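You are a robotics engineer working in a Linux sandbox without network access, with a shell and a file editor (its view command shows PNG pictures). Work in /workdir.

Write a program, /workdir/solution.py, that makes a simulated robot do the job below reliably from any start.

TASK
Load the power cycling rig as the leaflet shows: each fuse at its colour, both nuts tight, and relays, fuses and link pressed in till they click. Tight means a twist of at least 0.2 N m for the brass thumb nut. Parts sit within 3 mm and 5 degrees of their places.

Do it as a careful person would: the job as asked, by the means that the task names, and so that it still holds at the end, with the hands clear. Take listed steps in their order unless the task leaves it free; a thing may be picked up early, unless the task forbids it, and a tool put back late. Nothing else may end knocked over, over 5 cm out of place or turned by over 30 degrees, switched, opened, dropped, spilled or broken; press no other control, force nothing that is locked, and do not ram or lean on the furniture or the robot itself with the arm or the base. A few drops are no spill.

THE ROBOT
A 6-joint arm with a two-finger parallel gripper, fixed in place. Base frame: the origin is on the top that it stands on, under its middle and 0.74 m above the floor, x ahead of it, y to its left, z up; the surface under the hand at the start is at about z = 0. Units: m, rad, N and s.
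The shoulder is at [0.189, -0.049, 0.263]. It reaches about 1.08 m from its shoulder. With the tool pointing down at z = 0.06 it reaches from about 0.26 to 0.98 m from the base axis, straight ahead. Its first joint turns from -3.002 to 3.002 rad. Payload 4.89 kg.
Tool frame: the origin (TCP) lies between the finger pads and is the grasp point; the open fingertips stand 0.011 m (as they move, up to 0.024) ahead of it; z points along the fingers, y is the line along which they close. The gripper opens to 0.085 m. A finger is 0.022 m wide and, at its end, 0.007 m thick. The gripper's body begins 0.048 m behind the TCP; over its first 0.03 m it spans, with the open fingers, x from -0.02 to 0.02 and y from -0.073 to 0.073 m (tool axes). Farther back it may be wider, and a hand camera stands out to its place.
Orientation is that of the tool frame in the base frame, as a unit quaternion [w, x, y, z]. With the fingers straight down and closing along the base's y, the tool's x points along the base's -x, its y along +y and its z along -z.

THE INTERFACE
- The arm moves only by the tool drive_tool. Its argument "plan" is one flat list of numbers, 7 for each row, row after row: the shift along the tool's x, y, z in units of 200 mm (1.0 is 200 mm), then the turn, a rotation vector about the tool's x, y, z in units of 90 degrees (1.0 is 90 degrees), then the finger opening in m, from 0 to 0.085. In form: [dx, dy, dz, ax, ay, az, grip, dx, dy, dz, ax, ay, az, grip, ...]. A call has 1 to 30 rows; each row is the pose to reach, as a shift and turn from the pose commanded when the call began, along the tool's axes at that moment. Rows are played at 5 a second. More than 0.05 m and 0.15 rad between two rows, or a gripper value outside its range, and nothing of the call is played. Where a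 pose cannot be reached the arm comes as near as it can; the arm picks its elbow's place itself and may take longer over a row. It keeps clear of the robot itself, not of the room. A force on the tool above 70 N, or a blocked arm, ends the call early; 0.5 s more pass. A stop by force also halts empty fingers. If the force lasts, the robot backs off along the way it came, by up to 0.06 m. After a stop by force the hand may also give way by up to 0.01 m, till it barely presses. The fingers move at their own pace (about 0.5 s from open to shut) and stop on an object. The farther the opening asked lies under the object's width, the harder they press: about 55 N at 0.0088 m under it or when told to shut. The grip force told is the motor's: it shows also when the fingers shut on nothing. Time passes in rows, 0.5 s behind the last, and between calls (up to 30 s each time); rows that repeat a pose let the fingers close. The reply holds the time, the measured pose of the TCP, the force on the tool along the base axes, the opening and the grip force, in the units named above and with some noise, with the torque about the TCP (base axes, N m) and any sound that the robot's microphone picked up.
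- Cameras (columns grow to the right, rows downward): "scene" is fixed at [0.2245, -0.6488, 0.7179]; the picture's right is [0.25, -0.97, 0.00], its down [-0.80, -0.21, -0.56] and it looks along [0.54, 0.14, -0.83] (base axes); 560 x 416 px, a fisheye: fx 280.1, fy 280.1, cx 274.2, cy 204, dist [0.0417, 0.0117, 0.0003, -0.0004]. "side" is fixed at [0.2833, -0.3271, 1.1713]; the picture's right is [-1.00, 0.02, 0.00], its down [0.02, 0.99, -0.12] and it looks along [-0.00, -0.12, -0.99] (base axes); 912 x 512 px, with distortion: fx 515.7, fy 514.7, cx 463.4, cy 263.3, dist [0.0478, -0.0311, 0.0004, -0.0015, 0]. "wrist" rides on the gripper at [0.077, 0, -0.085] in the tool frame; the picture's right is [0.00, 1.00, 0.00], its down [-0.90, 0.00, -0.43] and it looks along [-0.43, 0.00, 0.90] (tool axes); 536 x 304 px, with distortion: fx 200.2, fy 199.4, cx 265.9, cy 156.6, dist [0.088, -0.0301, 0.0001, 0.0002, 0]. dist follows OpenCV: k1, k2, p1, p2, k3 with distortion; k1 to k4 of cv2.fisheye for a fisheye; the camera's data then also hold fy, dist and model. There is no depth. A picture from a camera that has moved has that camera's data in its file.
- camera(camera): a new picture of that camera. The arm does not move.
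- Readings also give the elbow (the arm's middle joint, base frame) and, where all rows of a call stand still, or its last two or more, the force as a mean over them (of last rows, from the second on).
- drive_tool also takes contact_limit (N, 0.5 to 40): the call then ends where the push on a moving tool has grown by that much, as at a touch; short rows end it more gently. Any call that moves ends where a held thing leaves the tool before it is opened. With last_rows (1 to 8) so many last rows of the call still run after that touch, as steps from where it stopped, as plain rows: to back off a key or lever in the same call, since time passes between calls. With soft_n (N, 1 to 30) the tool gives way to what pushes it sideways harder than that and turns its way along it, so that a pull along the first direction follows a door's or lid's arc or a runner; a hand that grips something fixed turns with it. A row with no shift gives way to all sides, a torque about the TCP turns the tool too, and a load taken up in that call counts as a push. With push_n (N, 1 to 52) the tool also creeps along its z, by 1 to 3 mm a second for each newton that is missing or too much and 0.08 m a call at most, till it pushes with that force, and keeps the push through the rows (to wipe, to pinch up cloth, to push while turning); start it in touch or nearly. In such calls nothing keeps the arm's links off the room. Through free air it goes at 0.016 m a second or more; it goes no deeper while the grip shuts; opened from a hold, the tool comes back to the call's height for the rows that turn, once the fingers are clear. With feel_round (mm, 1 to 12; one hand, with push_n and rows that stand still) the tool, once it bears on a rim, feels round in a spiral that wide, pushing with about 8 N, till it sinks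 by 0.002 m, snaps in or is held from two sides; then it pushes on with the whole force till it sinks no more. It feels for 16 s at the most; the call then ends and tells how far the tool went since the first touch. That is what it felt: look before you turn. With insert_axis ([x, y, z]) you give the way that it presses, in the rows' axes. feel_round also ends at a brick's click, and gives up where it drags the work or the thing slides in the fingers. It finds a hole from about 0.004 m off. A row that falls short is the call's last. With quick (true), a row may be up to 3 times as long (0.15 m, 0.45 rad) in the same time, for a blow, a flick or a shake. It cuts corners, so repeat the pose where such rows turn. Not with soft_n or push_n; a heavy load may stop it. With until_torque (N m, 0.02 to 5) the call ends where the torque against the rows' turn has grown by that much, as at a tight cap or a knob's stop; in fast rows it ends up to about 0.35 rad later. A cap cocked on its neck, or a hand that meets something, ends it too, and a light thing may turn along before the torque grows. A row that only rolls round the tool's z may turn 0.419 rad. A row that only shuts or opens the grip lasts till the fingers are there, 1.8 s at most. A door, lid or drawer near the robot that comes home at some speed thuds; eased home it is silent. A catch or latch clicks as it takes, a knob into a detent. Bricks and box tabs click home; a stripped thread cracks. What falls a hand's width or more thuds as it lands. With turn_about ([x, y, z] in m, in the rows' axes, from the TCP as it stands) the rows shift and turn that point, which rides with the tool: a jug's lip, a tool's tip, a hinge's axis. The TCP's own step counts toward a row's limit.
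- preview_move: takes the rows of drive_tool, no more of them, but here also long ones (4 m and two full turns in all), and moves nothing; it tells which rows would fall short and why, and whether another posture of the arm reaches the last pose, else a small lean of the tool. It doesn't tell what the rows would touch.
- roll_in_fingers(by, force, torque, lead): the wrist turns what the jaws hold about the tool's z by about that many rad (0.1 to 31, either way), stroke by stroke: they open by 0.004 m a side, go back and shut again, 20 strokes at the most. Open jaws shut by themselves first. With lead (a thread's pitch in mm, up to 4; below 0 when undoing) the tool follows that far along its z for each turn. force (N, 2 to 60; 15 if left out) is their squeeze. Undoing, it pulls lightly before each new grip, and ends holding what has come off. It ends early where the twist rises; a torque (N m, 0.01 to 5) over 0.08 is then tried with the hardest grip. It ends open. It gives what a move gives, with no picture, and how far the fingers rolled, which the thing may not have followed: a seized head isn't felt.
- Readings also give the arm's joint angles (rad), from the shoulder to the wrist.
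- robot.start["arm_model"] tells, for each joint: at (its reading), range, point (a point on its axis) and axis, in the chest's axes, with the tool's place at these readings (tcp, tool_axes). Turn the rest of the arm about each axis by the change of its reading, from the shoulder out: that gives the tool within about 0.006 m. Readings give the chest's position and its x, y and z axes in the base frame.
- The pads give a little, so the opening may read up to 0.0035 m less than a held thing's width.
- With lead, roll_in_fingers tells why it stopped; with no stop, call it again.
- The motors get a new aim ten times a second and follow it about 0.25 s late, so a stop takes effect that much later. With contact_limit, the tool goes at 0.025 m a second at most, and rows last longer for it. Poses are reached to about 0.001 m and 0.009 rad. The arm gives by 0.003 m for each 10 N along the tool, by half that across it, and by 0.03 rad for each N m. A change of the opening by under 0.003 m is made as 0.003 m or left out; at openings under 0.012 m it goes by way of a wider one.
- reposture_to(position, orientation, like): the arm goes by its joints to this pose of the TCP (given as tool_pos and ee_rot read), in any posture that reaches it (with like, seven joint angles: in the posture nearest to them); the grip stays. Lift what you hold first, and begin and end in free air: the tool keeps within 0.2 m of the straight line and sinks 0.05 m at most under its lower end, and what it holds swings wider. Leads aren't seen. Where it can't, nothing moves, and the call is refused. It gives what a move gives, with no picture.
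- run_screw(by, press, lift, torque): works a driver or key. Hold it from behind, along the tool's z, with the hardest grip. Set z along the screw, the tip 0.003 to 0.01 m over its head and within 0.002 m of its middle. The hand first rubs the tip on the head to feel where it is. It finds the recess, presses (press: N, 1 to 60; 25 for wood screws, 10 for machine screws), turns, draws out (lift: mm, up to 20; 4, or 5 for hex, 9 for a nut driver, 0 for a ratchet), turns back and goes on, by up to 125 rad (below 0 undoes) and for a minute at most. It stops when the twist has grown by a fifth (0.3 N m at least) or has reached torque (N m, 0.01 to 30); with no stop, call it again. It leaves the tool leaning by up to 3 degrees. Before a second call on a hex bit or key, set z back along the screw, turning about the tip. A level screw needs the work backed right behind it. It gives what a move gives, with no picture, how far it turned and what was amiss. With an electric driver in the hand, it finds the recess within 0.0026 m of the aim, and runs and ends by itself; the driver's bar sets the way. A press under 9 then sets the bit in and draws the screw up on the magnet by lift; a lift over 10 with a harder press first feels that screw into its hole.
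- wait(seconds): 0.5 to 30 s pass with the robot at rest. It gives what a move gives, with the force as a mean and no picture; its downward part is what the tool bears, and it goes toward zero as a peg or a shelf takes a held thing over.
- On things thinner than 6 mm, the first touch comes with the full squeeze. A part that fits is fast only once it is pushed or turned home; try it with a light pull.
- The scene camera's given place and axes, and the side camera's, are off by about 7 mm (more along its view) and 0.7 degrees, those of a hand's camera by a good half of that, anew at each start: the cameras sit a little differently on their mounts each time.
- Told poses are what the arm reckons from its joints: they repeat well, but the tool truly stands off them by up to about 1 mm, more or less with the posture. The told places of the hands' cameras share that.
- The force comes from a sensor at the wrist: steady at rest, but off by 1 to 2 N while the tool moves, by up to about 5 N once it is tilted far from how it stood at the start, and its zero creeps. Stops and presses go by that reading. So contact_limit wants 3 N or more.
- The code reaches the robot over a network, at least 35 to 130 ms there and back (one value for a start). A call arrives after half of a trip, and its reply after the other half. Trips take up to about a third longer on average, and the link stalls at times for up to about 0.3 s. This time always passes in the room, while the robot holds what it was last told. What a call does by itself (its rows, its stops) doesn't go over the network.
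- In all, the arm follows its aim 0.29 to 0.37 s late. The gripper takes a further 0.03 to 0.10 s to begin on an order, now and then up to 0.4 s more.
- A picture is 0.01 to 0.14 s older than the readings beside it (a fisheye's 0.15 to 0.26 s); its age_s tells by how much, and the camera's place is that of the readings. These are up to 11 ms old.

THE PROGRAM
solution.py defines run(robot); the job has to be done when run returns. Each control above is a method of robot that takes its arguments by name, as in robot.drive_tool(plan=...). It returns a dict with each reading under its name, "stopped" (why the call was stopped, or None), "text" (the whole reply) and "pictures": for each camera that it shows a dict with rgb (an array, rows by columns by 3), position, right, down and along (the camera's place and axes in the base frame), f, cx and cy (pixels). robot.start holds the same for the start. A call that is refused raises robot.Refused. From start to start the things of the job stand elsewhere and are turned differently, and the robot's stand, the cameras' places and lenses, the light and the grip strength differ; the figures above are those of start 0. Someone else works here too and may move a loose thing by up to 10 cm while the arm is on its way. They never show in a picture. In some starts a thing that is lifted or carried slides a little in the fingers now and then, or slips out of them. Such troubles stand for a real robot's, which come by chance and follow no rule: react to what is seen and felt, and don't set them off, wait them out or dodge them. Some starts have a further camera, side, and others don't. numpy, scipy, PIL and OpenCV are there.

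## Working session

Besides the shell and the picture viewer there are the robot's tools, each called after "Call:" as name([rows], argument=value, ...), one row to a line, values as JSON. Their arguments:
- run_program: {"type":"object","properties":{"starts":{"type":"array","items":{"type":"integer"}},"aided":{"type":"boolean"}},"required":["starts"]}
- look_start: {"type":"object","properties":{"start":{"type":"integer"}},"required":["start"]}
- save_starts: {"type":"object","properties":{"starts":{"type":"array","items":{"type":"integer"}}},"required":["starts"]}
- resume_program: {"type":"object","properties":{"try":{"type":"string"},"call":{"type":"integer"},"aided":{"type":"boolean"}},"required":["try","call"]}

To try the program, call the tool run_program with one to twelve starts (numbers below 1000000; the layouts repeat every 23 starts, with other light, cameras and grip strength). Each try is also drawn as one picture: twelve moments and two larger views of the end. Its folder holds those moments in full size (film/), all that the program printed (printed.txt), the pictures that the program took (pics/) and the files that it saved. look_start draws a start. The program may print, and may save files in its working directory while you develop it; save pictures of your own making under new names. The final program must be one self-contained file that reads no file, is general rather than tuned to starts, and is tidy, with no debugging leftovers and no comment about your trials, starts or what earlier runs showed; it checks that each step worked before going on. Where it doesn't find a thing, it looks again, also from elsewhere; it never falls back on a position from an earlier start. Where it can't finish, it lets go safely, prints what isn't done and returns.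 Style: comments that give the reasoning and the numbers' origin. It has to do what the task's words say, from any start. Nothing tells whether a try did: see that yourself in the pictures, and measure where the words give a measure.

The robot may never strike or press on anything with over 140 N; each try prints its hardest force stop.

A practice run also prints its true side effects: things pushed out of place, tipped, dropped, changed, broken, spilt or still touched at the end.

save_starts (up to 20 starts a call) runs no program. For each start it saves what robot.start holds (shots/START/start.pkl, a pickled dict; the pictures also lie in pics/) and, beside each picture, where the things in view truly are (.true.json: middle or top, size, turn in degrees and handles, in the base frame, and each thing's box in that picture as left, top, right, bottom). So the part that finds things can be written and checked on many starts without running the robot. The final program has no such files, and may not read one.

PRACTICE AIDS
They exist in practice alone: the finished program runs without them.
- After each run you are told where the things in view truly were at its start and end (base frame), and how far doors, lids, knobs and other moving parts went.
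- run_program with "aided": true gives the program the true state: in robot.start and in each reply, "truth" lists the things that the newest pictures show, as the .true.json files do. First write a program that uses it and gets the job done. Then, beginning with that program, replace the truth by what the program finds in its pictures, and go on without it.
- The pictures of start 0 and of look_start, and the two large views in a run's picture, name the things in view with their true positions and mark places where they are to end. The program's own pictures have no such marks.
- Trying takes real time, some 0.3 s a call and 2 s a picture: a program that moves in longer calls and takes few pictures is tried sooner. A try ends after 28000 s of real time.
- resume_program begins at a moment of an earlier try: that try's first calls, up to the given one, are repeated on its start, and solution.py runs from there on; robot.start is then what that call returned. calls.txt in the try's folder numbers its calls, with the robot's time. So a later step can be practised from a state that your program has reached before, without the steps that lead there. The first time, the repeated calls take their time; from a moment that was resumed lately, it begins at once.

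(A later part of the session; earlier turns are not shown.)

```bash
cd /workdir && ls && wc -l src/*.py && cat solution.py | head -30
```

```text
__pycache__
ba0.py
build.py
cal0.pkl
cal13.pkl
cal15.pkl
cal23.pkl
cal24.pkl
cal25.pkl
cal26.pkl
cal27.pkl
cal28.pkl
cal29.pkl
cal30.pkl
cal31.pkl
cal32.pkl
cal33.pkl
cal34.pkl
cal35.pkl
cal37.pkl
cal5.pkl
calls.py
dev.py
devrun.py
e0.npy
e0t.npy
ed.py
exp.py
fake.py
final.py
geo.py
grip0.py
kin0.py
lib0.py
main.py
mon.sh
mon.txt
mont.py
only.json
orth.py
paints.pkl
pics
rec.py
rect.py
runs
shots
show.sh
solution.py
src
src_v1
start0
t1.py
t10.py
t11.py
t12.py
t13.py
t14.py
t15.py
t16.py
t17.py
t18.py
t19.py
t2.py
t20.py
t21.py
t22.py
t23.py
t24.py
t25.py
t26.py
t27.py
t28.py
t29.py
t3.py
t30.py
t4.py
t5.py
t6.py
t7.py
t8.py
t9.py
v
   71 src/00_head.py
  122 src/05_solid.py
   58 src/10_model.py
  129 src/15_parts.py
   61 src/20_kin.py
   73 src/30_view.py
  141 src/40_rig.py
   65 src/45_paint.py
  175 src/50_fit.py
  172 src/60_arm.py
  148 src/65_grasp.py
  207 src/70_bench.py
  340 src/80_job.py
 1762 total
import sys
sys.path.insert(0,'/workdir')
from devrun import *
from dev import *
def run(robot):
    job,n=resumed(robot,'017_start39',114); arm=job.arm
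    held=part_of(n['keep'][0]); seat=n['rig']@n['keep'][2]@inverse(held.frame)
    def tr():
        r=arm.robot.camera(camera='wrist'); c=(n['rig']@n['keep'][2])[:3,3]
        t=min([t for t in r['truth'] if 'relay' in t['name']],key=lambda t:np.linalg.norm(t['centre']-c))
        print('  truth',fmt((t['centre']-c)/MM),t['yaw'],t['tilt'],t['foot_top_z'],t['size'],' model',fmt(((arm.tool@held.frame)[:3,3]-c)/MM))
    def say(t):
        r=arm.reply; d=rotvec_of(arm.tool[:3,:3]@seat[:3,:3].T)/DEG
        print(t,fmt((arm.tool-seat)[:3,3]/MM),fmt(d),fmt(arm.force-zero),fmt((np.array(r['wrist_torque'])-zt)*10),arm.stopped[:30],r.get('heard',''))
    def lower(target,loads,verbose):
        give=np.vstack([np.eye(3)*0.3*MM,np.zeros((3,3))]); cmd=arm.aim; spot=target[:3,3].copy()
        for load in loads:
            spot[2]=arm.tool[2,3]; step=give@(UP*load)
            new=pose(spot-step[:3],turn(-step[3:])@target[:3,:3])
            arm.aim=cmd; arm.play([new]*3); cmd=new; F=arm.force-zero
            y=np.r_[(arm.tool-cmd)[:3,3],rotvec_of(arm.tool[:3,:3]@cmd[:3,:3].T)]
            give+=np.outer(y-give@F,F)/(F@F+5**2)
            w=F@F/(F@F+5**2); spot+=w*(arm.tool[:3,3]-spot)
            if verbose: say(' L%d'%load)
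            if 'snap' in arm.heard: break
        arm.aim=cmd
        if verbose: print(fmt(give[:,2]/MM*10))
    arm.slide(shifted(seat,UP*0.02)); zero=arm.force; zt=np.array(arm.reply['wrist_torque']); tr()
    for dx,dy in ((0,0),(0.8,0),(-0.8,0),(0,0.8),(0,-0.8),(1.6,0),(-1.6,0),(0,1.6),(0,-1.6),(0.5,-0.5)):
        T=shifted(seat,np.array([dx,dy,0])*MM)
```

```bash
cd /workdir && cat src/80_job.py
```

```text
# ---------------------------------------------------------------- the job

MOST_SETBACKS, MOST_MOVES = 14, 90  # the 20 parts take some 35 moves and checks if all goes well
NUT_PITCH, NUT_TRAVEL = 1.0 * MM, 5.9 * MM  # from where the thread begins down to the bar
NUT_TWIST = 0.3  # N m; half as much again as "tight" asks for
# Where a part is aimed at each try (mm); the lead-ins catch it from about 1.5 mm off.
AIMS = ((0, 0, 0), (1, 1, 0), (-1, -1, 0), (1, -1, 0), (-1, 1, 0))


def sits(frame, place):
    """Whether a part at this pose in the rig's frame is in its place. A nut may be anywhere on its thread."""
    off, upright = frame[:3, 3] - place.frame[:3, 3], frame[2, 2]
    if place.kind is NUT:
        off[2] -= np.clip(off[2], -NUT_TRAVEL, 0)
    if len(place.kind.paints) == 1:
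        upright = abs(upright)
    return np.linalg.norm(off) < 2.2 * MM and upright > np.cos(6 * DEG)


class Job:
    def __init__(self, robot):
        self.arm = Arm(robot)
        self.bench = Bench(self.arm)
        self.steps = []
        self.held = None  # the part in the fingers, in the tool's frame
        self.filled = {}  # the part in each place, by the place's name
        self.checked = set()  # the places in which their part has been seen since
        self.tight = False
        self.setbacks = 0  # since a part last went in

    # ---- choosing

    def shaken(self, worth):
        """After setbacks the choice is partly left to chance, so that the same mistake isn't made again."""
        return worth + self.bench.random.normal(0, min(self.setbacks, 4))

    def moves_for(self, part, place):
        """The moves that bring a part nearer to its place, best first: straight there, or by way of the mat.

        Without a place it is only to be got out of the way."""
        bench, solids = self.bench, self.bench.solids(without=part)

        def helpful(move):
            return not place or any(then.grasp["worth"] > 9 for then in
                                    fitting_moves(Part(part.kind, move.goal), place, bench.rig, solids))
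        if place:
            direct = fitting_moves(part, place, bench.rig, solids)
            yield from sorted(direct, key=lambda move: -self.shaken(move.grasp["worth"]))[:6]
        others = []
        for start, grasps in itertools.islice(taking_ways(part, solids, bench.random), 3):
            for spot in itertools.islice(bench.free_spots(part.frame[:3, 3], solids), 3):
                moves = putting_moves(part.kind, start, grasps, spot, solids)
                yield from itertools.islice(filter(helpful, moves), 2)
                # What lies upside down needs two quarter turns.
                yield from [move for move in moves if move.goal[2, 2] > part.frame[2, 2] + 0.7][:1]
                others += moves[:1]
        yield from others  # in the open it can be taken in more ways

    def easiest(self, places):
        """The loose part that is best to take for one of the places. One that lies on the rig goes first."""
        def ease(part):
            place = next(place for place in places if place.kind is part.kind)
            moves = fitting_moves(part, place, self.bench.rig, self.bench.solids(without=part))
            on_rig = Solids([(self.bench.rig, BOARD)]).distance(part.frame[:3, 3] * [1, 1, 0] + UP * 0.02) < 0
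            return self.shaken(moves[0].grasp["worth"] if moves else 0) + 50 * on_rig
        parts = [part for part in self.bench.loose if any(place.kind is part.kind for place in places)]
        if not parts:
            raise Trouble(f"no part was found for {places[0].name}")
        return max(parts, key=ease)

    # ---- handling

    def take(self, part, move, views):
        """Takes a part up. False if the arm has no way there or on to where the move ends."""
        arm, bench, grasp = self.arm, self.bench, move.grasp
        tool, seat, others = move.start @ grasp["tool"], move.goal @ grasp["tool"], bench.solids(without=part)
        held = Part(part.kind, inverse(grasp["tool"]))
        onward = (shifted(tool, UP * HOVER), shifted(seat, UP * HOVER), grasp["width"], others, held.group)
        arm.grip = grasp["width"] + 2 * grasp["play"]
        if not (next(routes(*onward), None) and arm.travel(backed_off(tool), bench.solids(), then=[tool])
                and arm.way(*onward, then=[seat])):
            return False
        # A last picture tells whether it has been moved meanwhile, and sharpens its place.
        view, near = bench.painted(arm.look()), others.near(part.frame[:3, 3], 0.2)
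        still = fitted_part(part.kind, part.frame, [view], near, spread=(0.3 * MM,) * 3 + (DEG,) * 3, reaches=(1.5, 1.5))
        note("pregrasp", part.merit, still.merit)
        if still.merit < 0.45:
            raise Trouble(f"the {part.kind.name} isn't where it was")
        frame = fit_edges(part.kind, part.frame, views + [view] * 2, near, reaches=(2, 1.5, 1.5))[0]
        tool = frame @ inverse(part.frame) @ tool
        arm.slide(backed_off(tool, 0.022))
        arm.slide(tool, contact_limit=6)
        if arm.stopped and arm.tool[2, 3] > tool[2, 3] + 1.5 * MM:
            raise Trouble(f"the fingers met something beside the {part.kind.name}")
        held.frame = inverse(arm.tool) @ tool @ held.frame
        held.frame[1, 3] = inverse(grasp["tool"])[1, 3]  # the closing pads bring it to the middle
        arm.set_grip(0)
        note("grip", grasp["width"], arm.opening, arm.force)
        # The pads give by up to 3.5 mm; a part taken askew is wider than it is square.
        if not -4 * MM < arm.opening - grasp["width"] < max(1.5 * MM, 2 * grasp["play"] - 10 * MM):
            raise Trouble(f"the fingers didn't close on the {part.kind.name}")
        self.held = held
        bench.loose.remove(part)
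        arm.slide(shifted(arm.tool, UP * HOVER))
        return True

    def carry_over(self, goal, height):
        """Brings the held part to a height above a goal. False if the arm has no way."""
        seat = goal @ inverse(self.held.frame)
        return self.arm.travel(shifted(seat, UP * height), self.bench.solids(), self.held.group, then=[seat])

    def let_go(self, play):
        """Opens the fingers and draws back. Returns the part, in the base frame."""
        arm = self.arm
        part, self.held = Part(self.held.kind, arm.tool @ self.held.frame), None
        arm.set_grip(min(arm.opening + 2 * play + 1.5 * MM, FULL_OPENING))
        arm.slide(backed_off(arm.tool))
        return part

    def put_down(self, goal):
        """Sets the held part on the mat, by touch, since it may have slid in the fingers. False if there's no way."""
        if not self.carry_over(goal, 0.03):
            return False
        self.arm.slide(shifted(self.arm.tool, -UP * 0.038), contact_limit=4)
        self.bench.loose.append(self.let_go(5 * MM))
        return True

    def put_aside(self):
        """Sets the held part down on any free spot. If it sits too deep in the fingers, their tips touch first."""
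        arm, kind, solids = self.arm, self.held.kind, self.bench.solids()
        for deeper, spot in itertools.product((0, 0.004, 0.008), list(self.bench.free_spots(arm.tool[:3, 3], solids))):
            held = shifted(self.held.frame, UP * deeper)
            for move in putting_moves(kind, None, np.array([(inverse(held), arm.opening, 0, 0, 0)], GRASP), spot, solids)[:4]:
                if self.put_down(move.goal @ inverse(held) @ self.held.frame):
                    return
        raise Trouble(f"the {kind.name} can't be put down")

    def sight_rig(self, held=()):
        """A view from over the rig, which updates its pose. Where the hand hides too much, it looks from higher up."""
        arm, bench = self.arm, self.bench
        view, low = arm.look(), arm.tool
        if not (bench.follow(view) or arm.travel(shifted(low, UP * 0.05), bench.solids(), held) and bench.follow(arm.look())):
            raise Trouble("the rig isn't where it was")
        return view

    def insert(self, place, goal):
        """Lowers the held part into its place, pushes it home and lets go."""
        arm, bench, in_rig = self.arm, self.bench, inverse(self.bench.rig) @ goal
        if not self.carry_over(goal, place.depth + 0.025):
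            raise Trouble(f"the arm has no way to carry the {place.kind.name}")
        for aim in np.array(AIMS) * MM:
            # One picture shows both the part in the fingers and the board, so the camera's errors cancel.
            view = self.sight_rig(self.held.group)
            held = held_part(self.held, view)
            note("hover", held.merit, (held.frame - self.held.frame)[:3, 3] / MM,
                 rotvec_of(held.frame[:3, :3] @ self.held.frame[:3, :3].T) / DEG, keep=(self.held, held, in_rig, view))
            self.held, seat = held, bench.rig @ shifted(in_rig, aim) @ inverse(held.frame)
            if hand_clearance(seat[None], arm.opening, bench.solids(), MM)[0] < -2.5 * MM:
                raise Trouble(f"the {held.kind.name} has slid too far in the fingers")
            arm.slide(shifted(seat, UP * (place.depth + 0.008)))
            short = arm.bear_down(shifted(seat, -UP * 0.005), place.push) - seat[2, 3]
            note("pressed", short / MM, arm.heard)
            # On a rim it stays 5 mm short or more, and a plug that hasn't clicked 3 mm.
            if arm.clicked or -4 * MM < short < (1.5 if place.push == CLICKING else 3) * MM:
                self.let_go(LETTING_GO)
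                self.fill(place)
                return
            arm.slide(shifted(seat, UP * (place.depth + 0.025)))
        raise Trouble(f"{place.name} doesn't go in")

    def fill(self, place):
        self.filled[place.name], self.setbacks = Part(place.kind, place.frame), 0
        self.bench.fitted.append(self.filled[place.name])

    def run_nut(self, place, height):
        """Turns a nut down until it is tight or has sunk to a height. Returns whether it is tight."""
        arm, bench, nut = self.arm, self.bench, self.filled[place.name]
        arm.grip = NUT.size[0] + 0.010
        # The fingertips stay 3 mm above the nut's underside, clear of the bar.
        middle = nut.frame[:3, 3] + UP * (fingertip(arm.grip) - NUT.size[2] / 2 + 3 * MM)
        tools = [pose(middle, facing_down(yaw)) for yaw in np.arange(4) * 90 * DEG]
        tool = next((tool for tool in sorted(tools, key=lambda tool: abs(joints(bench.rig @ tool)[0][5]))
                     if arm.travel(shifted(bench.rig @ tool, UP * 0.03), bench.solids(), then=[bench.rig @ tool])), None)
        if tool is None:
            raise Trouble(f"the arm has no way to {place.name}")
        self.sight_rig()
        tool, seated, tight = bench.rig @ tool, place.frame[2, 3] - NUT_TRAVEL, False
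        arm.slide(shifted(tool, UP * 0.02))
        arm.slide(tool, contact_limit=6)
        while not tight and nut.frame[2, 3] > height + 0.05 * MM:
            rolled, tight = arm.roll(min(12, 2 * np.pi * (nut.frame[2, 3] - height) / NUT_PITCH))
            sunk = UP * NUT_PITCH * max(rolled, 0.1) / (2 * np.pi)
            tool = shifted(tool, -sunk * (nut.frame[2, 3] > seated))
            nut.frame = shifted(nut.frame, -sunk)
            note("rolled", rolled, tight, nut.frame[2, 3] / MM, (arm.tool - tool)[:3, 3] / MM, arm.stopped, arm.heard)
            arm.slide(pose(tool[:3, 3], turn(swing(arm.tool[:3, 2], -UP)) @ arm.tool[:3, :3]))
        arm.slide(shifted(arm.tool, UP * HOVER))
        return tight

    def tighten(self, first, second):
        """One nut alone would lever the bar's other end up, so the first waits just above the bar for the second."""
        seated = first.frame[2, 3] - NUT_TRAVEL
        self.checked -= {first.name, second.name}
        self.run_nut(first, seated + 0.8 * MM)
        for place in (second, first, second):
            if not self.run_nut(place, seated - 3 * MM):
                raise Trouble(f"{place.name} turns without getting tight")
        self.tight = True

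    # ---- the steps

    def move(self, part, place, views):
        """Makes the best move that the arm can for a part. False if there's none."""
        move = next((move for move in self.moves_for(part, place) if self.take(part, move, views)), None)
        if move is None:
            return False
        note("move", move.place and move.place.name, move.grasp["worth"], lean_of(move.start @ move.grasp["tool"]) / DEG,
             lean_of(move.goal @ move.grasp["tool"]) / DEG)
        if move.place:
            self.insert(place, move.goal)
        elif not self.put_down(move.goal):
            self.put_aside()
        return True

    def advance(self, places):
        """One move towards filling one of the places."""
        bench = self.bench
        part, views = bench.look_closely(self.easiest(places))
        note("close", part.kind.name, part.merit, apply(inverse(bench.rig), part.frame[:3, 3]) / MM,
             angle_between(part.frame[:3, 2], UP) / DEG, keep=(part, views))
        places = [place for place in places if place.kind is part.kind]
        for place in places:
            if sits(inverse(bench.rig) @ part.frame, place):
                bench.loose.remove(part)
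                self.fill(place)
                self.confirm(place, part)
                return
        if self.move(part, places[0], views):
            return
        # It is hemmed in, so a neighbour has to go first.
        gaps = {other: Solids([other.group]).distance(part.frame[:3, 3]) for other in bench.loose if other is not part}
        for other in sorted(gaps, key=gaps.get)[:3]:
            if gaps[other] < 0.06 and other in bench.loose:
                other, views = bench.look_closely(other)
                if self.move(other, None, views):
                    return
        raise Trouble(f"the hand can't take the {part.kind.name}")

    def confirm(self, place, seen):
        self.checked.add(place.name)
        if place.kind is NUT:
            self.filled[place.name].frame = shifted(place.frame, UP * (seen.frame - self.bench.rig @ place.frame)[2, 3])

    def inspect(self, places):
        """Looks at the parts in some places from three sides. One that isn't seen there counts as loose again."""
        bench = self.bench
        for _ in range(2):
            views = bench.views_round(np.concatenate([apply(bench.rig @ place.frame, place.kind.corners) for place in places]))
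            any(bench.follow(view) for view in views)
            for place in places:
                part, frame = self.filled[place.name], bench.rig @ place.frame
                guesses = [shifted(frame, UP * rise * MM) for rise in ((1, -1.5, -4, -6) if place.kind is NUT else (0, 3, 6))]
                seen = best_fit(part.kind, guesses + [frame @ pose(rotation=UPSIDE_DOWN)], views, bench.solids(without=part))
                note("inspect", place.name, seen.merit, (seen.frame - frame)[:3, 3] / MM,
                     angle_between(seen.frame[:3, 2], UP) / DEG, keep=(seen, views))
                if seen.merit > 0.45 and sits(inverse(bench.rig) @ seen.frame, place):
                    self.confirm(place, seen)
            places = [place for place in places if place.name not in self.checked]
            if not places:
                return
        for place in places:
            bench.fitted.remove(self.filled.pop(place.name))
            self.tight &= place.kind is not NUT
        raise Trouble(f"{places[0].name} isn't in its place")

    def free_hand(self):
        """Gets the hand empty and clear."""
        arm = self.arm
        if self.held and arm.empty:
            # What fell may have knocked the last step's parts out of their places, if nothing holds them yet.
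            k = next(k for k, places in enumerate(self.steps) if any(place.name not in self.checked for place in places))
            if k and not any(place.name in self.filled for place in self.steps[k]):
                self.checked -= {place.name for place in self.steps[k - 1]}
            self.held = None
        if not self.held and arm.grip == 0:
            arm.set_grip(min(arm.opening + 0.008, FULL_OPENING))
        arm.slide(shifted(arm.tool, UP * np.clip(0.13 - arm.tool[2, 3], 0.005, 0.07)))
        if self.held:
            self.put_aside()

    def go_on(self):
        """Does the next thing that the leaflet asks for. False if there's nothing left."""
        for places in self.steps:
            empty = [place for place in places if place.name not in self.filled]
            unseen = [place for place in places if place.name not in self.checked]
            if empty:
                self.advance(empty)
            elif unseen:
                self.inspect(unseen)
            elif places[0].kind is NUT and not self.tight:
                self.tighten(*places)
            else:
                continue
            return True
        return False

    def work(self):
        """Works through the steps. After any setback it empties the hand and looks at everything afresh."""
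        setbacks, fresh = 0, False
        for _ in range(MOST_MOVES):
            try:
                if not fresh:
                    self.free_hand()
                    self.bench.look_round()
                    self.steps, fresh = leaflet_steps(self.bench.colours), True
                if not self.go_on():
                    return
            except (Trouble, self.arm.robot.Refused) as trouble:
                print(f"Setback: {trouble}.")
                note("TROUBLE", str(trouble), self.arm.stopped)
                setbacks, self.setbacks, fresh = setbacks + 1, self.setbacks + 1, False
                if setbacks > MOST_SETBACKS:
                    return

    def left_undone(self):
        undone = [place.name for places in self.steps for place in places if place.name not in self.checked]
        return undone + ["tightening the nuts"] * (not self.tight) if self.steps else ["everything"]


def run(robot):
    job = Job(robot)
    job.work()
    for _ in range(3):
        try:
            job.free_hand()
            break
        except (Trouble, robot.Refused) as trouble:
            print(f"Setback: {trouble}.")
    undone = job.left_undone()
    print("Not done: " + ", ".join(undone) + "." if undone else "The rig is loaded.")
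```

```bash
cd /workdir && cat src/60_arm.py src/70_bench.py
```

```text
# ---------------------------------------------------------------- moving

class Trouble(Exception):
    """A step didn't go as planned; the caller looks again and tries anew."""


def back_clearance(tools, solids, cap):
    """Least gap between the solids and the back of the hand or the wrist's housings."""
    return np.minimum(solids.clearance(tools, BACK_OF_HAND, cap), solids.distance(joints(tools)[1]).min(-1) - 0.075)


def hand_clearance(tools, opening, solids, cap, held=()):
    """Least gap between the solids and the hand, the wrist and the boxes it holds ((frame, boxes) in the tool)."""
    gaps = np.minimum(solids.clearance(tools, hand_boxes(opening), cap), back_clearance(tools, solids, cap))
    return np.minimum(gaps, solids.clearance(tools @ held[0], held[1], cap)) if held else gaps


def routes(start, goal, opening, solids, held=()):
    """Lists of corner poses, lowest first, that lead clear of the solids and within the joints' ranges."""
    covered = Solids(solids.groups + [(pose(), BLANKET)])

    def sound(a, b, arc, things, margin):
        rows = rows_between(a, b, 0.02, 0.1, arc)
        turns = np.abs(np.diff(joints(np.concatenate([[a], rows]))[0], axis=0))
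        return (joint_room(rows).min() > min(0, joint_room(a)) and turns.max() < 0.5
                and hand_clearance(rows, opening, things, 0.02, held).min() >= margin)

    def ways_up(tool):
        """The pose and those straight above it that it can reach, with a finger's breadth of room all round."""
        room = hand_clearance(tool[None], opening, solids, 0.02, held)[0]
        for rise in (0, 0.015, 0.035, 0.06, 0.10, 0.15, 0.22):
            top = shifted(tool, UP * rise)
            if rise and not sound(tool, top, False, solids, min(room - 1 * MM, 1 * MM)):
                return
            if hand_clearance(top[None], opening, covered, 0.02, held)[0] >= 0.012:
                yield rise, top

    pairs = sorted(itertools.product(list(ways_up(start)), list(ways_up(goal))), key=lambda p: p[0][0] + p[1][0])
    for arc in (False, True):
        for (_, first), (_, second) in pairs:
            if sound(first, second, arc, covered, 0.012):
                yield [(first, False), (second, arc), (goal, False)]


class Arm:
    """Drives the robot by poses in the base frame and keeps its latest readings."""

    def __init__(self, robot):
        self.robot, self.grip, self.heard = robot, FULL_OPENING, ""
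        self.read(robot.start)
        self.camera = Camera(robot.start["pictures"]["wrist"], self.tool)

    def read(self, reply):
        w, x, y, z = reply["ee_rot"]
        self.tool = self.aim = pose(reply["tool_pos"], Rotation.from_quat([x, y, z, w]).as_matrix())
        self.opening, self.stopped = reply["opening"], reply.get("stopped") or ""
        self.force = np.array(reply.get("mean force", reply["ft_force"]))
        self.reply = reply
        self.heard += str(reply.get("heard", ""))

    def plan(self, rows, start):
        plan, last = [], np.zeros(3)
        for step in inverse(start) @ np.array(rows):
            # Past half a turn the rotation vector has to grow on, not jump to the other way round.
            rotvec = rotvec_of(step[:3, :3])
            last = min(rotvec, rotvec - 2 * np.pi * unit(rotvec), key=lambda way: np.linalg.norm(way - last))
            plan += [*step[:3, 3] / 0.2, *last / (90 * DEG), self.grip]
        return [float(value) for value in plan]

    def play(self, rows, **how):
        """Drives through the rows. The robot counts them from its commanded pose, of which `aim` is the estimate."""
        start, rows = self.aim, list(rows)
        while rows:
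            # A call holds 30 rows, and its rotation vectors must stay under half a turn.
            count = next((k for k, row in enumerate(rows[:30])
                          if np.linalg.norm(rotvec_of(start[:3, :3].T @ row[:3, :3])) > 2.9), 30)
            self.read(self.robot.drive_tool(plan=self.plan(rows[:count], start), **how))
            if self.empty:
                raise Trouble("there is no part in the fingers")
            if "out of reach" in self.reply["text"]:
                raise Trouble("a pose was out of reach")
            if "passed its limit" in self.stopped or "blocked" in self.stopped:
                raise Trouble("the hand met something")
            if self.stopped:
                return
            start, rows = rows[:count][-1], rows[count:]
        # The arm stops up to half a millimetre beside its command, to either side. A larger miss is the estimate's.
        miss = inverse(self.tool) @ start
        if np.linalg.norm(miss[:3, 3]) < 1.5 * MM:
            self.aim = nudged(self.tool, np.r_[miss[:3, 3], rotvec_of(miss[:3, :3])] / 2)

    @property
    def empty(self):
        """Whether the fingers, told to shut, have nothing between them; the thinnest part is 9 mm."""
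        return self.grip == 0 and (self.opening < 0.004 or "left the tool" in self.stopped)

    def reaches(self, rows):
        """Whether the robot's own preview passes the rows; it knows where the arm would meet itself."""
        picked = [rows[k] for k in np.unique(np.linspace(0, len(rows) - 1, 30).round().astype(int))]
        try:
            return "every row is in reach" in self.robot.preview_move(plan=self.plan(picked, self.tool))["text"]
        except self.robot.Refused:
            return False

    def way(self, start, goal, opening, solids, held=(), then=()):
        """Quick rows through free air to a pose; `then` are poses that must be in reach after it. None if there's no way."""
        step, turn_step = (0.05, 0.25) if held else (0.10, 0.33)
        for corners in itertools.islice(routes(start, goal, opening, solids, held), 0, 12, 4):
            rows = [start]
            for corner, arc in corners:
                # Quick rows cut corners, so each corner is given twice.
                if not np.allclose(corner, rows[-1]):
                    rows += [*rows_between(rows[-1], corner, step, turn_step, arc), corner]
            if self.reaches(rows[1:] + [goal, *then]):
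                return rows[1:] + [goal]
        return None

    def travel(self, goal, solids, held=(), then=()):
        """Goes to a pose through free air. False if there's no way."""
        rows = self.way(self.tool, goal, self.opening if held else self.grip, solids, held, then)
        if rows:
            self.play(rows, quick=True)
        return bool(rows)

    def slide(self, goal, step=0.02, **how):
        """A short straight move."""
        self.play([*rows_between(self.aim, goal, step)] + [goal] * (0 if how else 1), **how)

    def bear_down(self, lowest, most):
        """From rest in free air, lowers the hand towards a pose and presses, up to `most` N or a click.

        The arm gives under load, and not straight along it; the side force of that would wedge the part. So the push
        grows in stages, and the give is learnt and commanded against. Returns the height reached, and ends unloaded."""
        rest, self.heard = self.force, ""
        self.slide(lowest, contact_limit=5)
        give = np.eye(6, 3) * 0.3 * MM  # shift and turn for each newton, to begin with as told
        command, spot, force, borne = self.aim, lowest[:3, 3], np.zeros(3), 0
        for _ in range(20):
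            if self.clicked or borne == 2 or self.tool[2, 3] < lowest[2, 3] + MM:
                break
            step = give[:, 2] * min(force[2] + 8, most)
            self.aim, command = command, pose(np.r_[spot[:2], self.tool[2, 3]] - step[:3], turn(-step[3:]) @ lowest[:3, :3])
            self.play([command] * 3)
            force = self.force - rest
            given = np.r_[(self.tool - command)[:3, 3], rotvec_of(self.tool[:3, :3] @ command[:3, :3].T)]
            # Under some 5 N the readings tell little, and there is no lead-in for the hand to follow.
            trust = force / (force @ force + 5 ** 2)
            give += np.outer(given - give @ force, trust)
            spot = spot + (self.tool[:3, 3] - spot) * (force @ trust)
            borne = (borne + 1) * (force[2] > most - 3)
            note("stage", (self.tool - lowest)[:3, 3] / MM - [0, 0, 5], force, self.heard)
        height, self.aim = self.tool[2, 3], command
        self.play([self.tool] * 2)
        return height

    @property
    def clicked(self):
        return "snap" in self.heard

    def roll(self, angle):
        """Turns a nut in the fingers, following its thread. Returns how far, and whether it ended tight."""
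        self.read(self.robot.roll_in_fingers(by=max(angle, 0.5), force=15, torque=NUT_TWIST, lead=NUT_PITCH / MM))
        self.grip = self.opening
        return self.reply["fingers rolled"], "rose to the torque" in self.stopped

        self.grip = opening
        self.play([self.aim] * 2)

    def look(self):
        picture = self.robot.camera(camera="wrist")["pictures"]["wrist"]
        return View(self.camera, picture, self.tool[:3, 3], self.opening)
# ---------------------------------------------------------------- what is known about the bench

# Wide views from above everything on the table (x, y of the TCP), the front right first.
OVERVIEWS = [(0.40, -0.46), (0.62, -0.46), (0.10, -0.65), (0.55, -0.10), (0.50, 0.30)]
OVERVIEW_HEIGHT = 0.35
# Two rows of views, 0.23 m up, show each spot on and round the mat four times or more: x, yaw, pitch, ys.
# The second pair of rows is for looking again from elsewhere.
SURVEYS = [[(0.0, 180, 12, np.linspace(0.32, -0.32, 5)), (0.21, 180, 25, np.linspace(-0.38, 0.38, 6))],
           [(-0.02, 90, 15, np.linspace(0.44, -0.36, 7)), (0.17, 270, 15, np.linspace(-0.44, 0.36, 7))]]
# Fits of parts that are there have a merit of 0.7 to 1.2, those of ghosts stay under 0.55.
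LEAST_MERIT, SURE_MERIT = 0.6, 0.9


def tool_for_camera(position, rotation):
    return pose(position - rotation @ CAMERA[:3, 3], rotation)


class Bench:
    """Where the mat, the rig and the parts are, kept up by looking."""

    def __init__(self, arm):
        self.arm, self.mat, self.rig = arm, None, None
        self.surveys, self.colours = 0, None  # the colours are those of the channels' dots
        self.loose, self.fitted = [], []  # the first in the base frame, the second in the rig's
        self.random = np.random.default_rng(0)

    def fixtures(self):
        return [(self.mat, GROUND), (self.mat, HOLDERS), (self.mat @ LEAFLET_FOOT, LEAFLET), (pose(), ROBOT_STAND),
                (self.rig, BOARD + POCKETS + STUDS + SOCKETS)]

    def solids(self, without=None):
        return Solids(self.fixtures() + [part.group for part in self.loose if part is not without]
                      + [(self.rig @ part.frame, part.kind.boxes) for part in self.fitted if part is not without])

    def painted(self, view):
        view.maps = paint_maps(view, self.mat, self.rig)
        return view

    def ground_grid(self, middle, half_x, half_y):
        """Points 4 mm apart on the table, the mat or the board round a spot."""
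        grid = plane_grid(pose(middle * [1, 1, 0], self.mat[:3, :3]), np.arange(-half_x, half_x, 0.004),
                          np.arange(-half_y, half_y, 0.004), 0)
        for top, solid in ((MAT_TOP, (self.mat, GROUND)), (BOARD_TOP, (self.rig, BOARD))):
            grid[Solids([solid]).distance(grid * [1, 1, 0] + UP * (top - MM)) < 0, 2] = top
        return grid

    def parts_in(self, views, grid):
        """The loose parts that the views show over a grid, the surest first."""
        ground = Solids([(self.mat, GROUND), (self.rig, BOARD)])
        fixed = Solids(self.fixtures() + [(self.rig @ part.frame, part.kind.boxes) for part in self.fitted])
        taken = [(self.rig @ part.frame, part.kind.boxes) for part in self.fitted]
        missing = collections.Counter(KIT) - collections.Counter(part.kind for part in self.fitted)
        fits = []
        for kind, count in missing.items():
            # White also shows on the fuses' blades and in glare, so it gets more tries.
            last = len(fits) + count + (12 if "white" == kind.paints[0] else 4)
            for spot in spots_of(kind.paints[0], views, grid):
                showing = views_of_spot(views, spot + 0.01 * UP)
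                sure = Solids(taken + [part.group for part in fits if part.merit > SURE_MERIT])
                if (len(fits) < last and len(showing) > 1
                        and sure.distance(spot + UP * np.array([[0.006], [0.014], [0.024]])).min() > 2 * MM):
                    near = fixed.near(spot, 0.2)
                    fits.append(best_fit(kind, search_pose(kind, spot, showing, ground, self.random), showing, near))
        parts = []
        for part in sorted(fits, key=lambda part: -part.merit):
            rests = Solids(self.fixtures() + taken).clearance(part.frame[None], part.kind.boxes, 0.01)[0] < 0.006
            if part.merit > LEAST_MERIT and missing[part.kind] and rests and not part.overlaps(taken):
                parts.append(part)
                taken.append(part.group)
                missing[part.kind] -= 1
        return parts

    def look_from(self, tool):
        """A view from this pose or, drawn towards the middle of the arm's range, from near it. None if neither works."""
        inwards = unit(tool[:3, 3] * [1, 1, 0]) * np.sign(0.5 - np.hypot(*tool[:2, 3]))
        nearby = [shifted(tool, inwards * far) for far in np.arange(0, 0.3, 0.03)]
        for tool in [tool for tool in nearby if joint_room(tool) > 0.08][:3]:
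            if self.arm.travel(tool, self.solids()):
                return self.arm.look()
        return None

    def overview(self, x, y):
        """The board's rough pose from a wide view. One cut off by the picture's edge is looked at again from above."""
        arm = self.arm
        table = Solids([(pose([0, 0, OVERVIEW_HEIGHT - 0.07]), GROUND[:1])])  # all that may stand on it
        arm.slide(shifted(arm.tool, UP * max(0, OVERVIEW_HEIGHT - arm.tool[2, 3])), 0.045)
        for _ in range(3):
            if not arm.travel(pose([x, y, OVERVIEW_HEIGHT], facing_down(np.pi, 20 * DEG)), table):
                return None
            view = arm.look()
            board = find_board(view)
            if board is None or sample(view.free, view.project(apply(board, corners_of(BOARD[0])))).all():
                return board
            x, y = board[:2, 3] + [0.1, 0]
        return None

    def find_rig(self):
        """Fits the rig's place and the camera's mount to views from four sides; returns those views.

        It is looked for where it last was, and then from above."""
        first, last = self.mat is None, self.rig
        for rough in itertools.chain([last], (self.overview(x, y) for x, y in OVERVIEWS)):
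            if rough is None:
                continue
            self.rig, self.mat = rough, rough if first else self.mat
            middle = apply(rough, [0.01, 0, BOARD_TOP])
            pan = joints(pose(middle + 0.1 * UP, facing_down(np.pi)))[0][0]
            views = []
            for yaw, pitch, roll in np.array([(315, 5, 15), (225, -12, 0), (135, 25, -15), (45, -5, 0)]) * DEG:
                rotation = facing_down(pan + yaw, pitch, roll)
                sight = rotation @ CAMERA[:3, :3] @ unit(np.array([0, -0.25, 1]))  # above the fingers in the picture
                views.append(self.look_from(tool_for_camera(middle - 0.18 * sight, rotation)))
            views = [view for view in views if view]
            rig = calibrate(self.arm.camera, views, rough) if len(views) > 2 else None
            if rig is not None:
                self.rig, self.mat = rig, rig if first else self.mat
                return views
        self.rig, self.mat = last, None if first else self.mat
        raise Trouble("the rig wasn't found")

    def look_round(self):
        """Finds the rig, and the loose parts on it, on the mat and on the table round that. Each time it looks wider."""
        self.arm.grip = FULL_OPENING
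        close, wider = self.find_rig(), min(self.surveys, 4) * 0.02
        wide = [self.look_from(tool_for_camera(apply(self.mat, [x, y * (1 + 2 * wider), 0.23 + wider / 2]),
                                               self.mat[:3, :3] @ facing_down(yaw * DEG, pitch * DEG)))
                for x, yaw, pitch, ys in SURVEYS[self.surveys % 2] for y in ys]
        views = close + [view for view in wide if view]
        self.rig = refine_mount(self.arm.camera, views, self.rig)
        if not self.surveys:
            self.mat, self.arm.camera.white = self.rig, mat_colour(views[len(close):], self.rig)
            self.colours = dot_colours(close, self.rig)
        self.surveys += 1
        grid = self.ground_grid(apply(self.mat, [0.07, 0, 0]), 0.2 + 1.5 * wider, 0.52 + 1.5 * wider)
        self.loose = self.parts_in([self.painted(view) for view in views], grid)
        note("survey", len(self.loose), len(self.fitted), keep=views)

    def follow(self, view):
        """Updates the rig's pose from a view. False if too little of it shows."""
        rig = follow_rig(view, self.rig)
        note("follow", None if rig is None else (inverse(self.rig) @ rig)[:3, 3] / MM)
        self.rig = self.rig if rig is None else rig
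        return rig is not None

    def views_round(self, points, count=3):
        """Close views of some points, from directions well apart. The poses are the best of many drawn by chance."""
        solids, middle, drawn = self.solids(), points.mean(0), 800
        self.arm.grip = FULL_OPENING
        rotations = np.array([facing_down(*angles) for angles in
                              self.random.uniform([0, -30, -25], [360, 40, 25], (drawn, 3)) * DEG])
        # The points' middle is to show in the picture's upper half, clear of the fingers.
        in_camera = self.random.uniform([-0.4, -0.5, 1], [0.4, 0, 1], (drawn, 3))
        sights = np.einsum("nij,nj->ni", rotations @ CAMERA[:3, :3], unit(in_camera))
        distances = self.random.uniform(0.14, 0.32, drawn)
        eyes = middle - sights * distances[:, None]
        tools = np.array([tool_for_camera(*placed) for placed in zip(eyes, rotations)])
        right, down, along = np.einsum("nji,npj->inp", rotations @ CAMERA[:3, :3], points - eyes[:, None])
        zenith = angle_between(sights, -UP)
        good = ((np.abs(right) < 1.1 * along) & (down > -0.65 * along) & (down < 0.15 * along)).all(1)
        good &= (joint_room(tools) > 0.12) & (zenith < 55 * DEG)
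        good[good] = hand_clearance(tools[good], FULL_OPENING, solids, 0.05) > 0.045
        fixed = Solids(self.fixtures()).near(middle, 0.2)
        top = np.r_[middle[:2], points[:, 2].max()]
        good[good] = [not fixed.hide(top[None], eye)[0] for eye in eyes[good]]
        views, spread = [], np.full(drawn, 50 * DEG)
        for _ in range(3 * count):
            way = np.abs(joints(tools)[0] - joints(self.arm.tool)[0]).max(1)
            worth = spread - np.abs(zenith - 32 * DEG) / 2 - 3 * distances - 0.05 * way
            best = np.where(good, worth, -np.inf).argmax()
            if len(views) == count or not good[best]:
                break
            if self.arm.travel(tools[best], solids):
                views.append(self.painted(self.arm.look()))
                spread = np.minimum(spread, angle_between(sights, sights[best]))
            good &= np.linalg.norm(tools - tools[best], axis=(1, 2)) > 0.5
        if len(views) < 2:
            raise Trouble("the hand can't get a close view")
        return views

    def look_closely(self, part):
        """A part as it lies now, and the views that show it."""
        for _ in range(3):
            spot, views = part.frame[:3, 3], self.views_round(apply(part.frame, part.kind.corners))
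            self.loose = [other for other in self.loose if other is not part]
            for half in (0.05, 0.14):  # someone may have moved it by 0.1 m
                found = self.parts_in(views, self.ground_grid(spot, half, half))
                self.loose = found + [old for old in self.loose if not old.overlaps([new.group for new in found])]
                same = [new for new in found if new.kind is part.kind]
                if same:
                    break
            else:
                break
            part = min(same, key=lambda new: np.linalg.norm(new.frame[:3, 3] - spot))
            if np.linalg.norm(part.frame[:3, 3] - spot) < 0.025:
                return part, views
        raise Trouble(f"the {part.kind.name} isn't where it was")

    def free_spots(self, near, solids):
        """Spots on the mat with room round them and in easy reach, apart from each other, the nearer ones first."""
        spots = plane_grid(self.mat, np.arange(-80, 165, 15) * MM, np.arange(-345, 346, 15) * MM, MAT_TOP).reshape(-1, 3)
        others = Solids([group for group in solids.groups if group[1] is not GROUND])
        worth = (np.minimum(others.distance(spots + 0.01 * UP), 0.055) - 0.08 * np.linalg.norm(spots - near, axis=1)
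                 - 0.5 * np.maximum(np.abs(np.linalg.norm((spots - SHOULDER)[:, :2], axis=1) - 0.6) - 0.22, 0))
        for _ in range(4):
            spot = spots[worth.argmax()]
            yield spot
            worth[np.linalg.norm(spots - spot, axis=1) < 0.08] = -1
```

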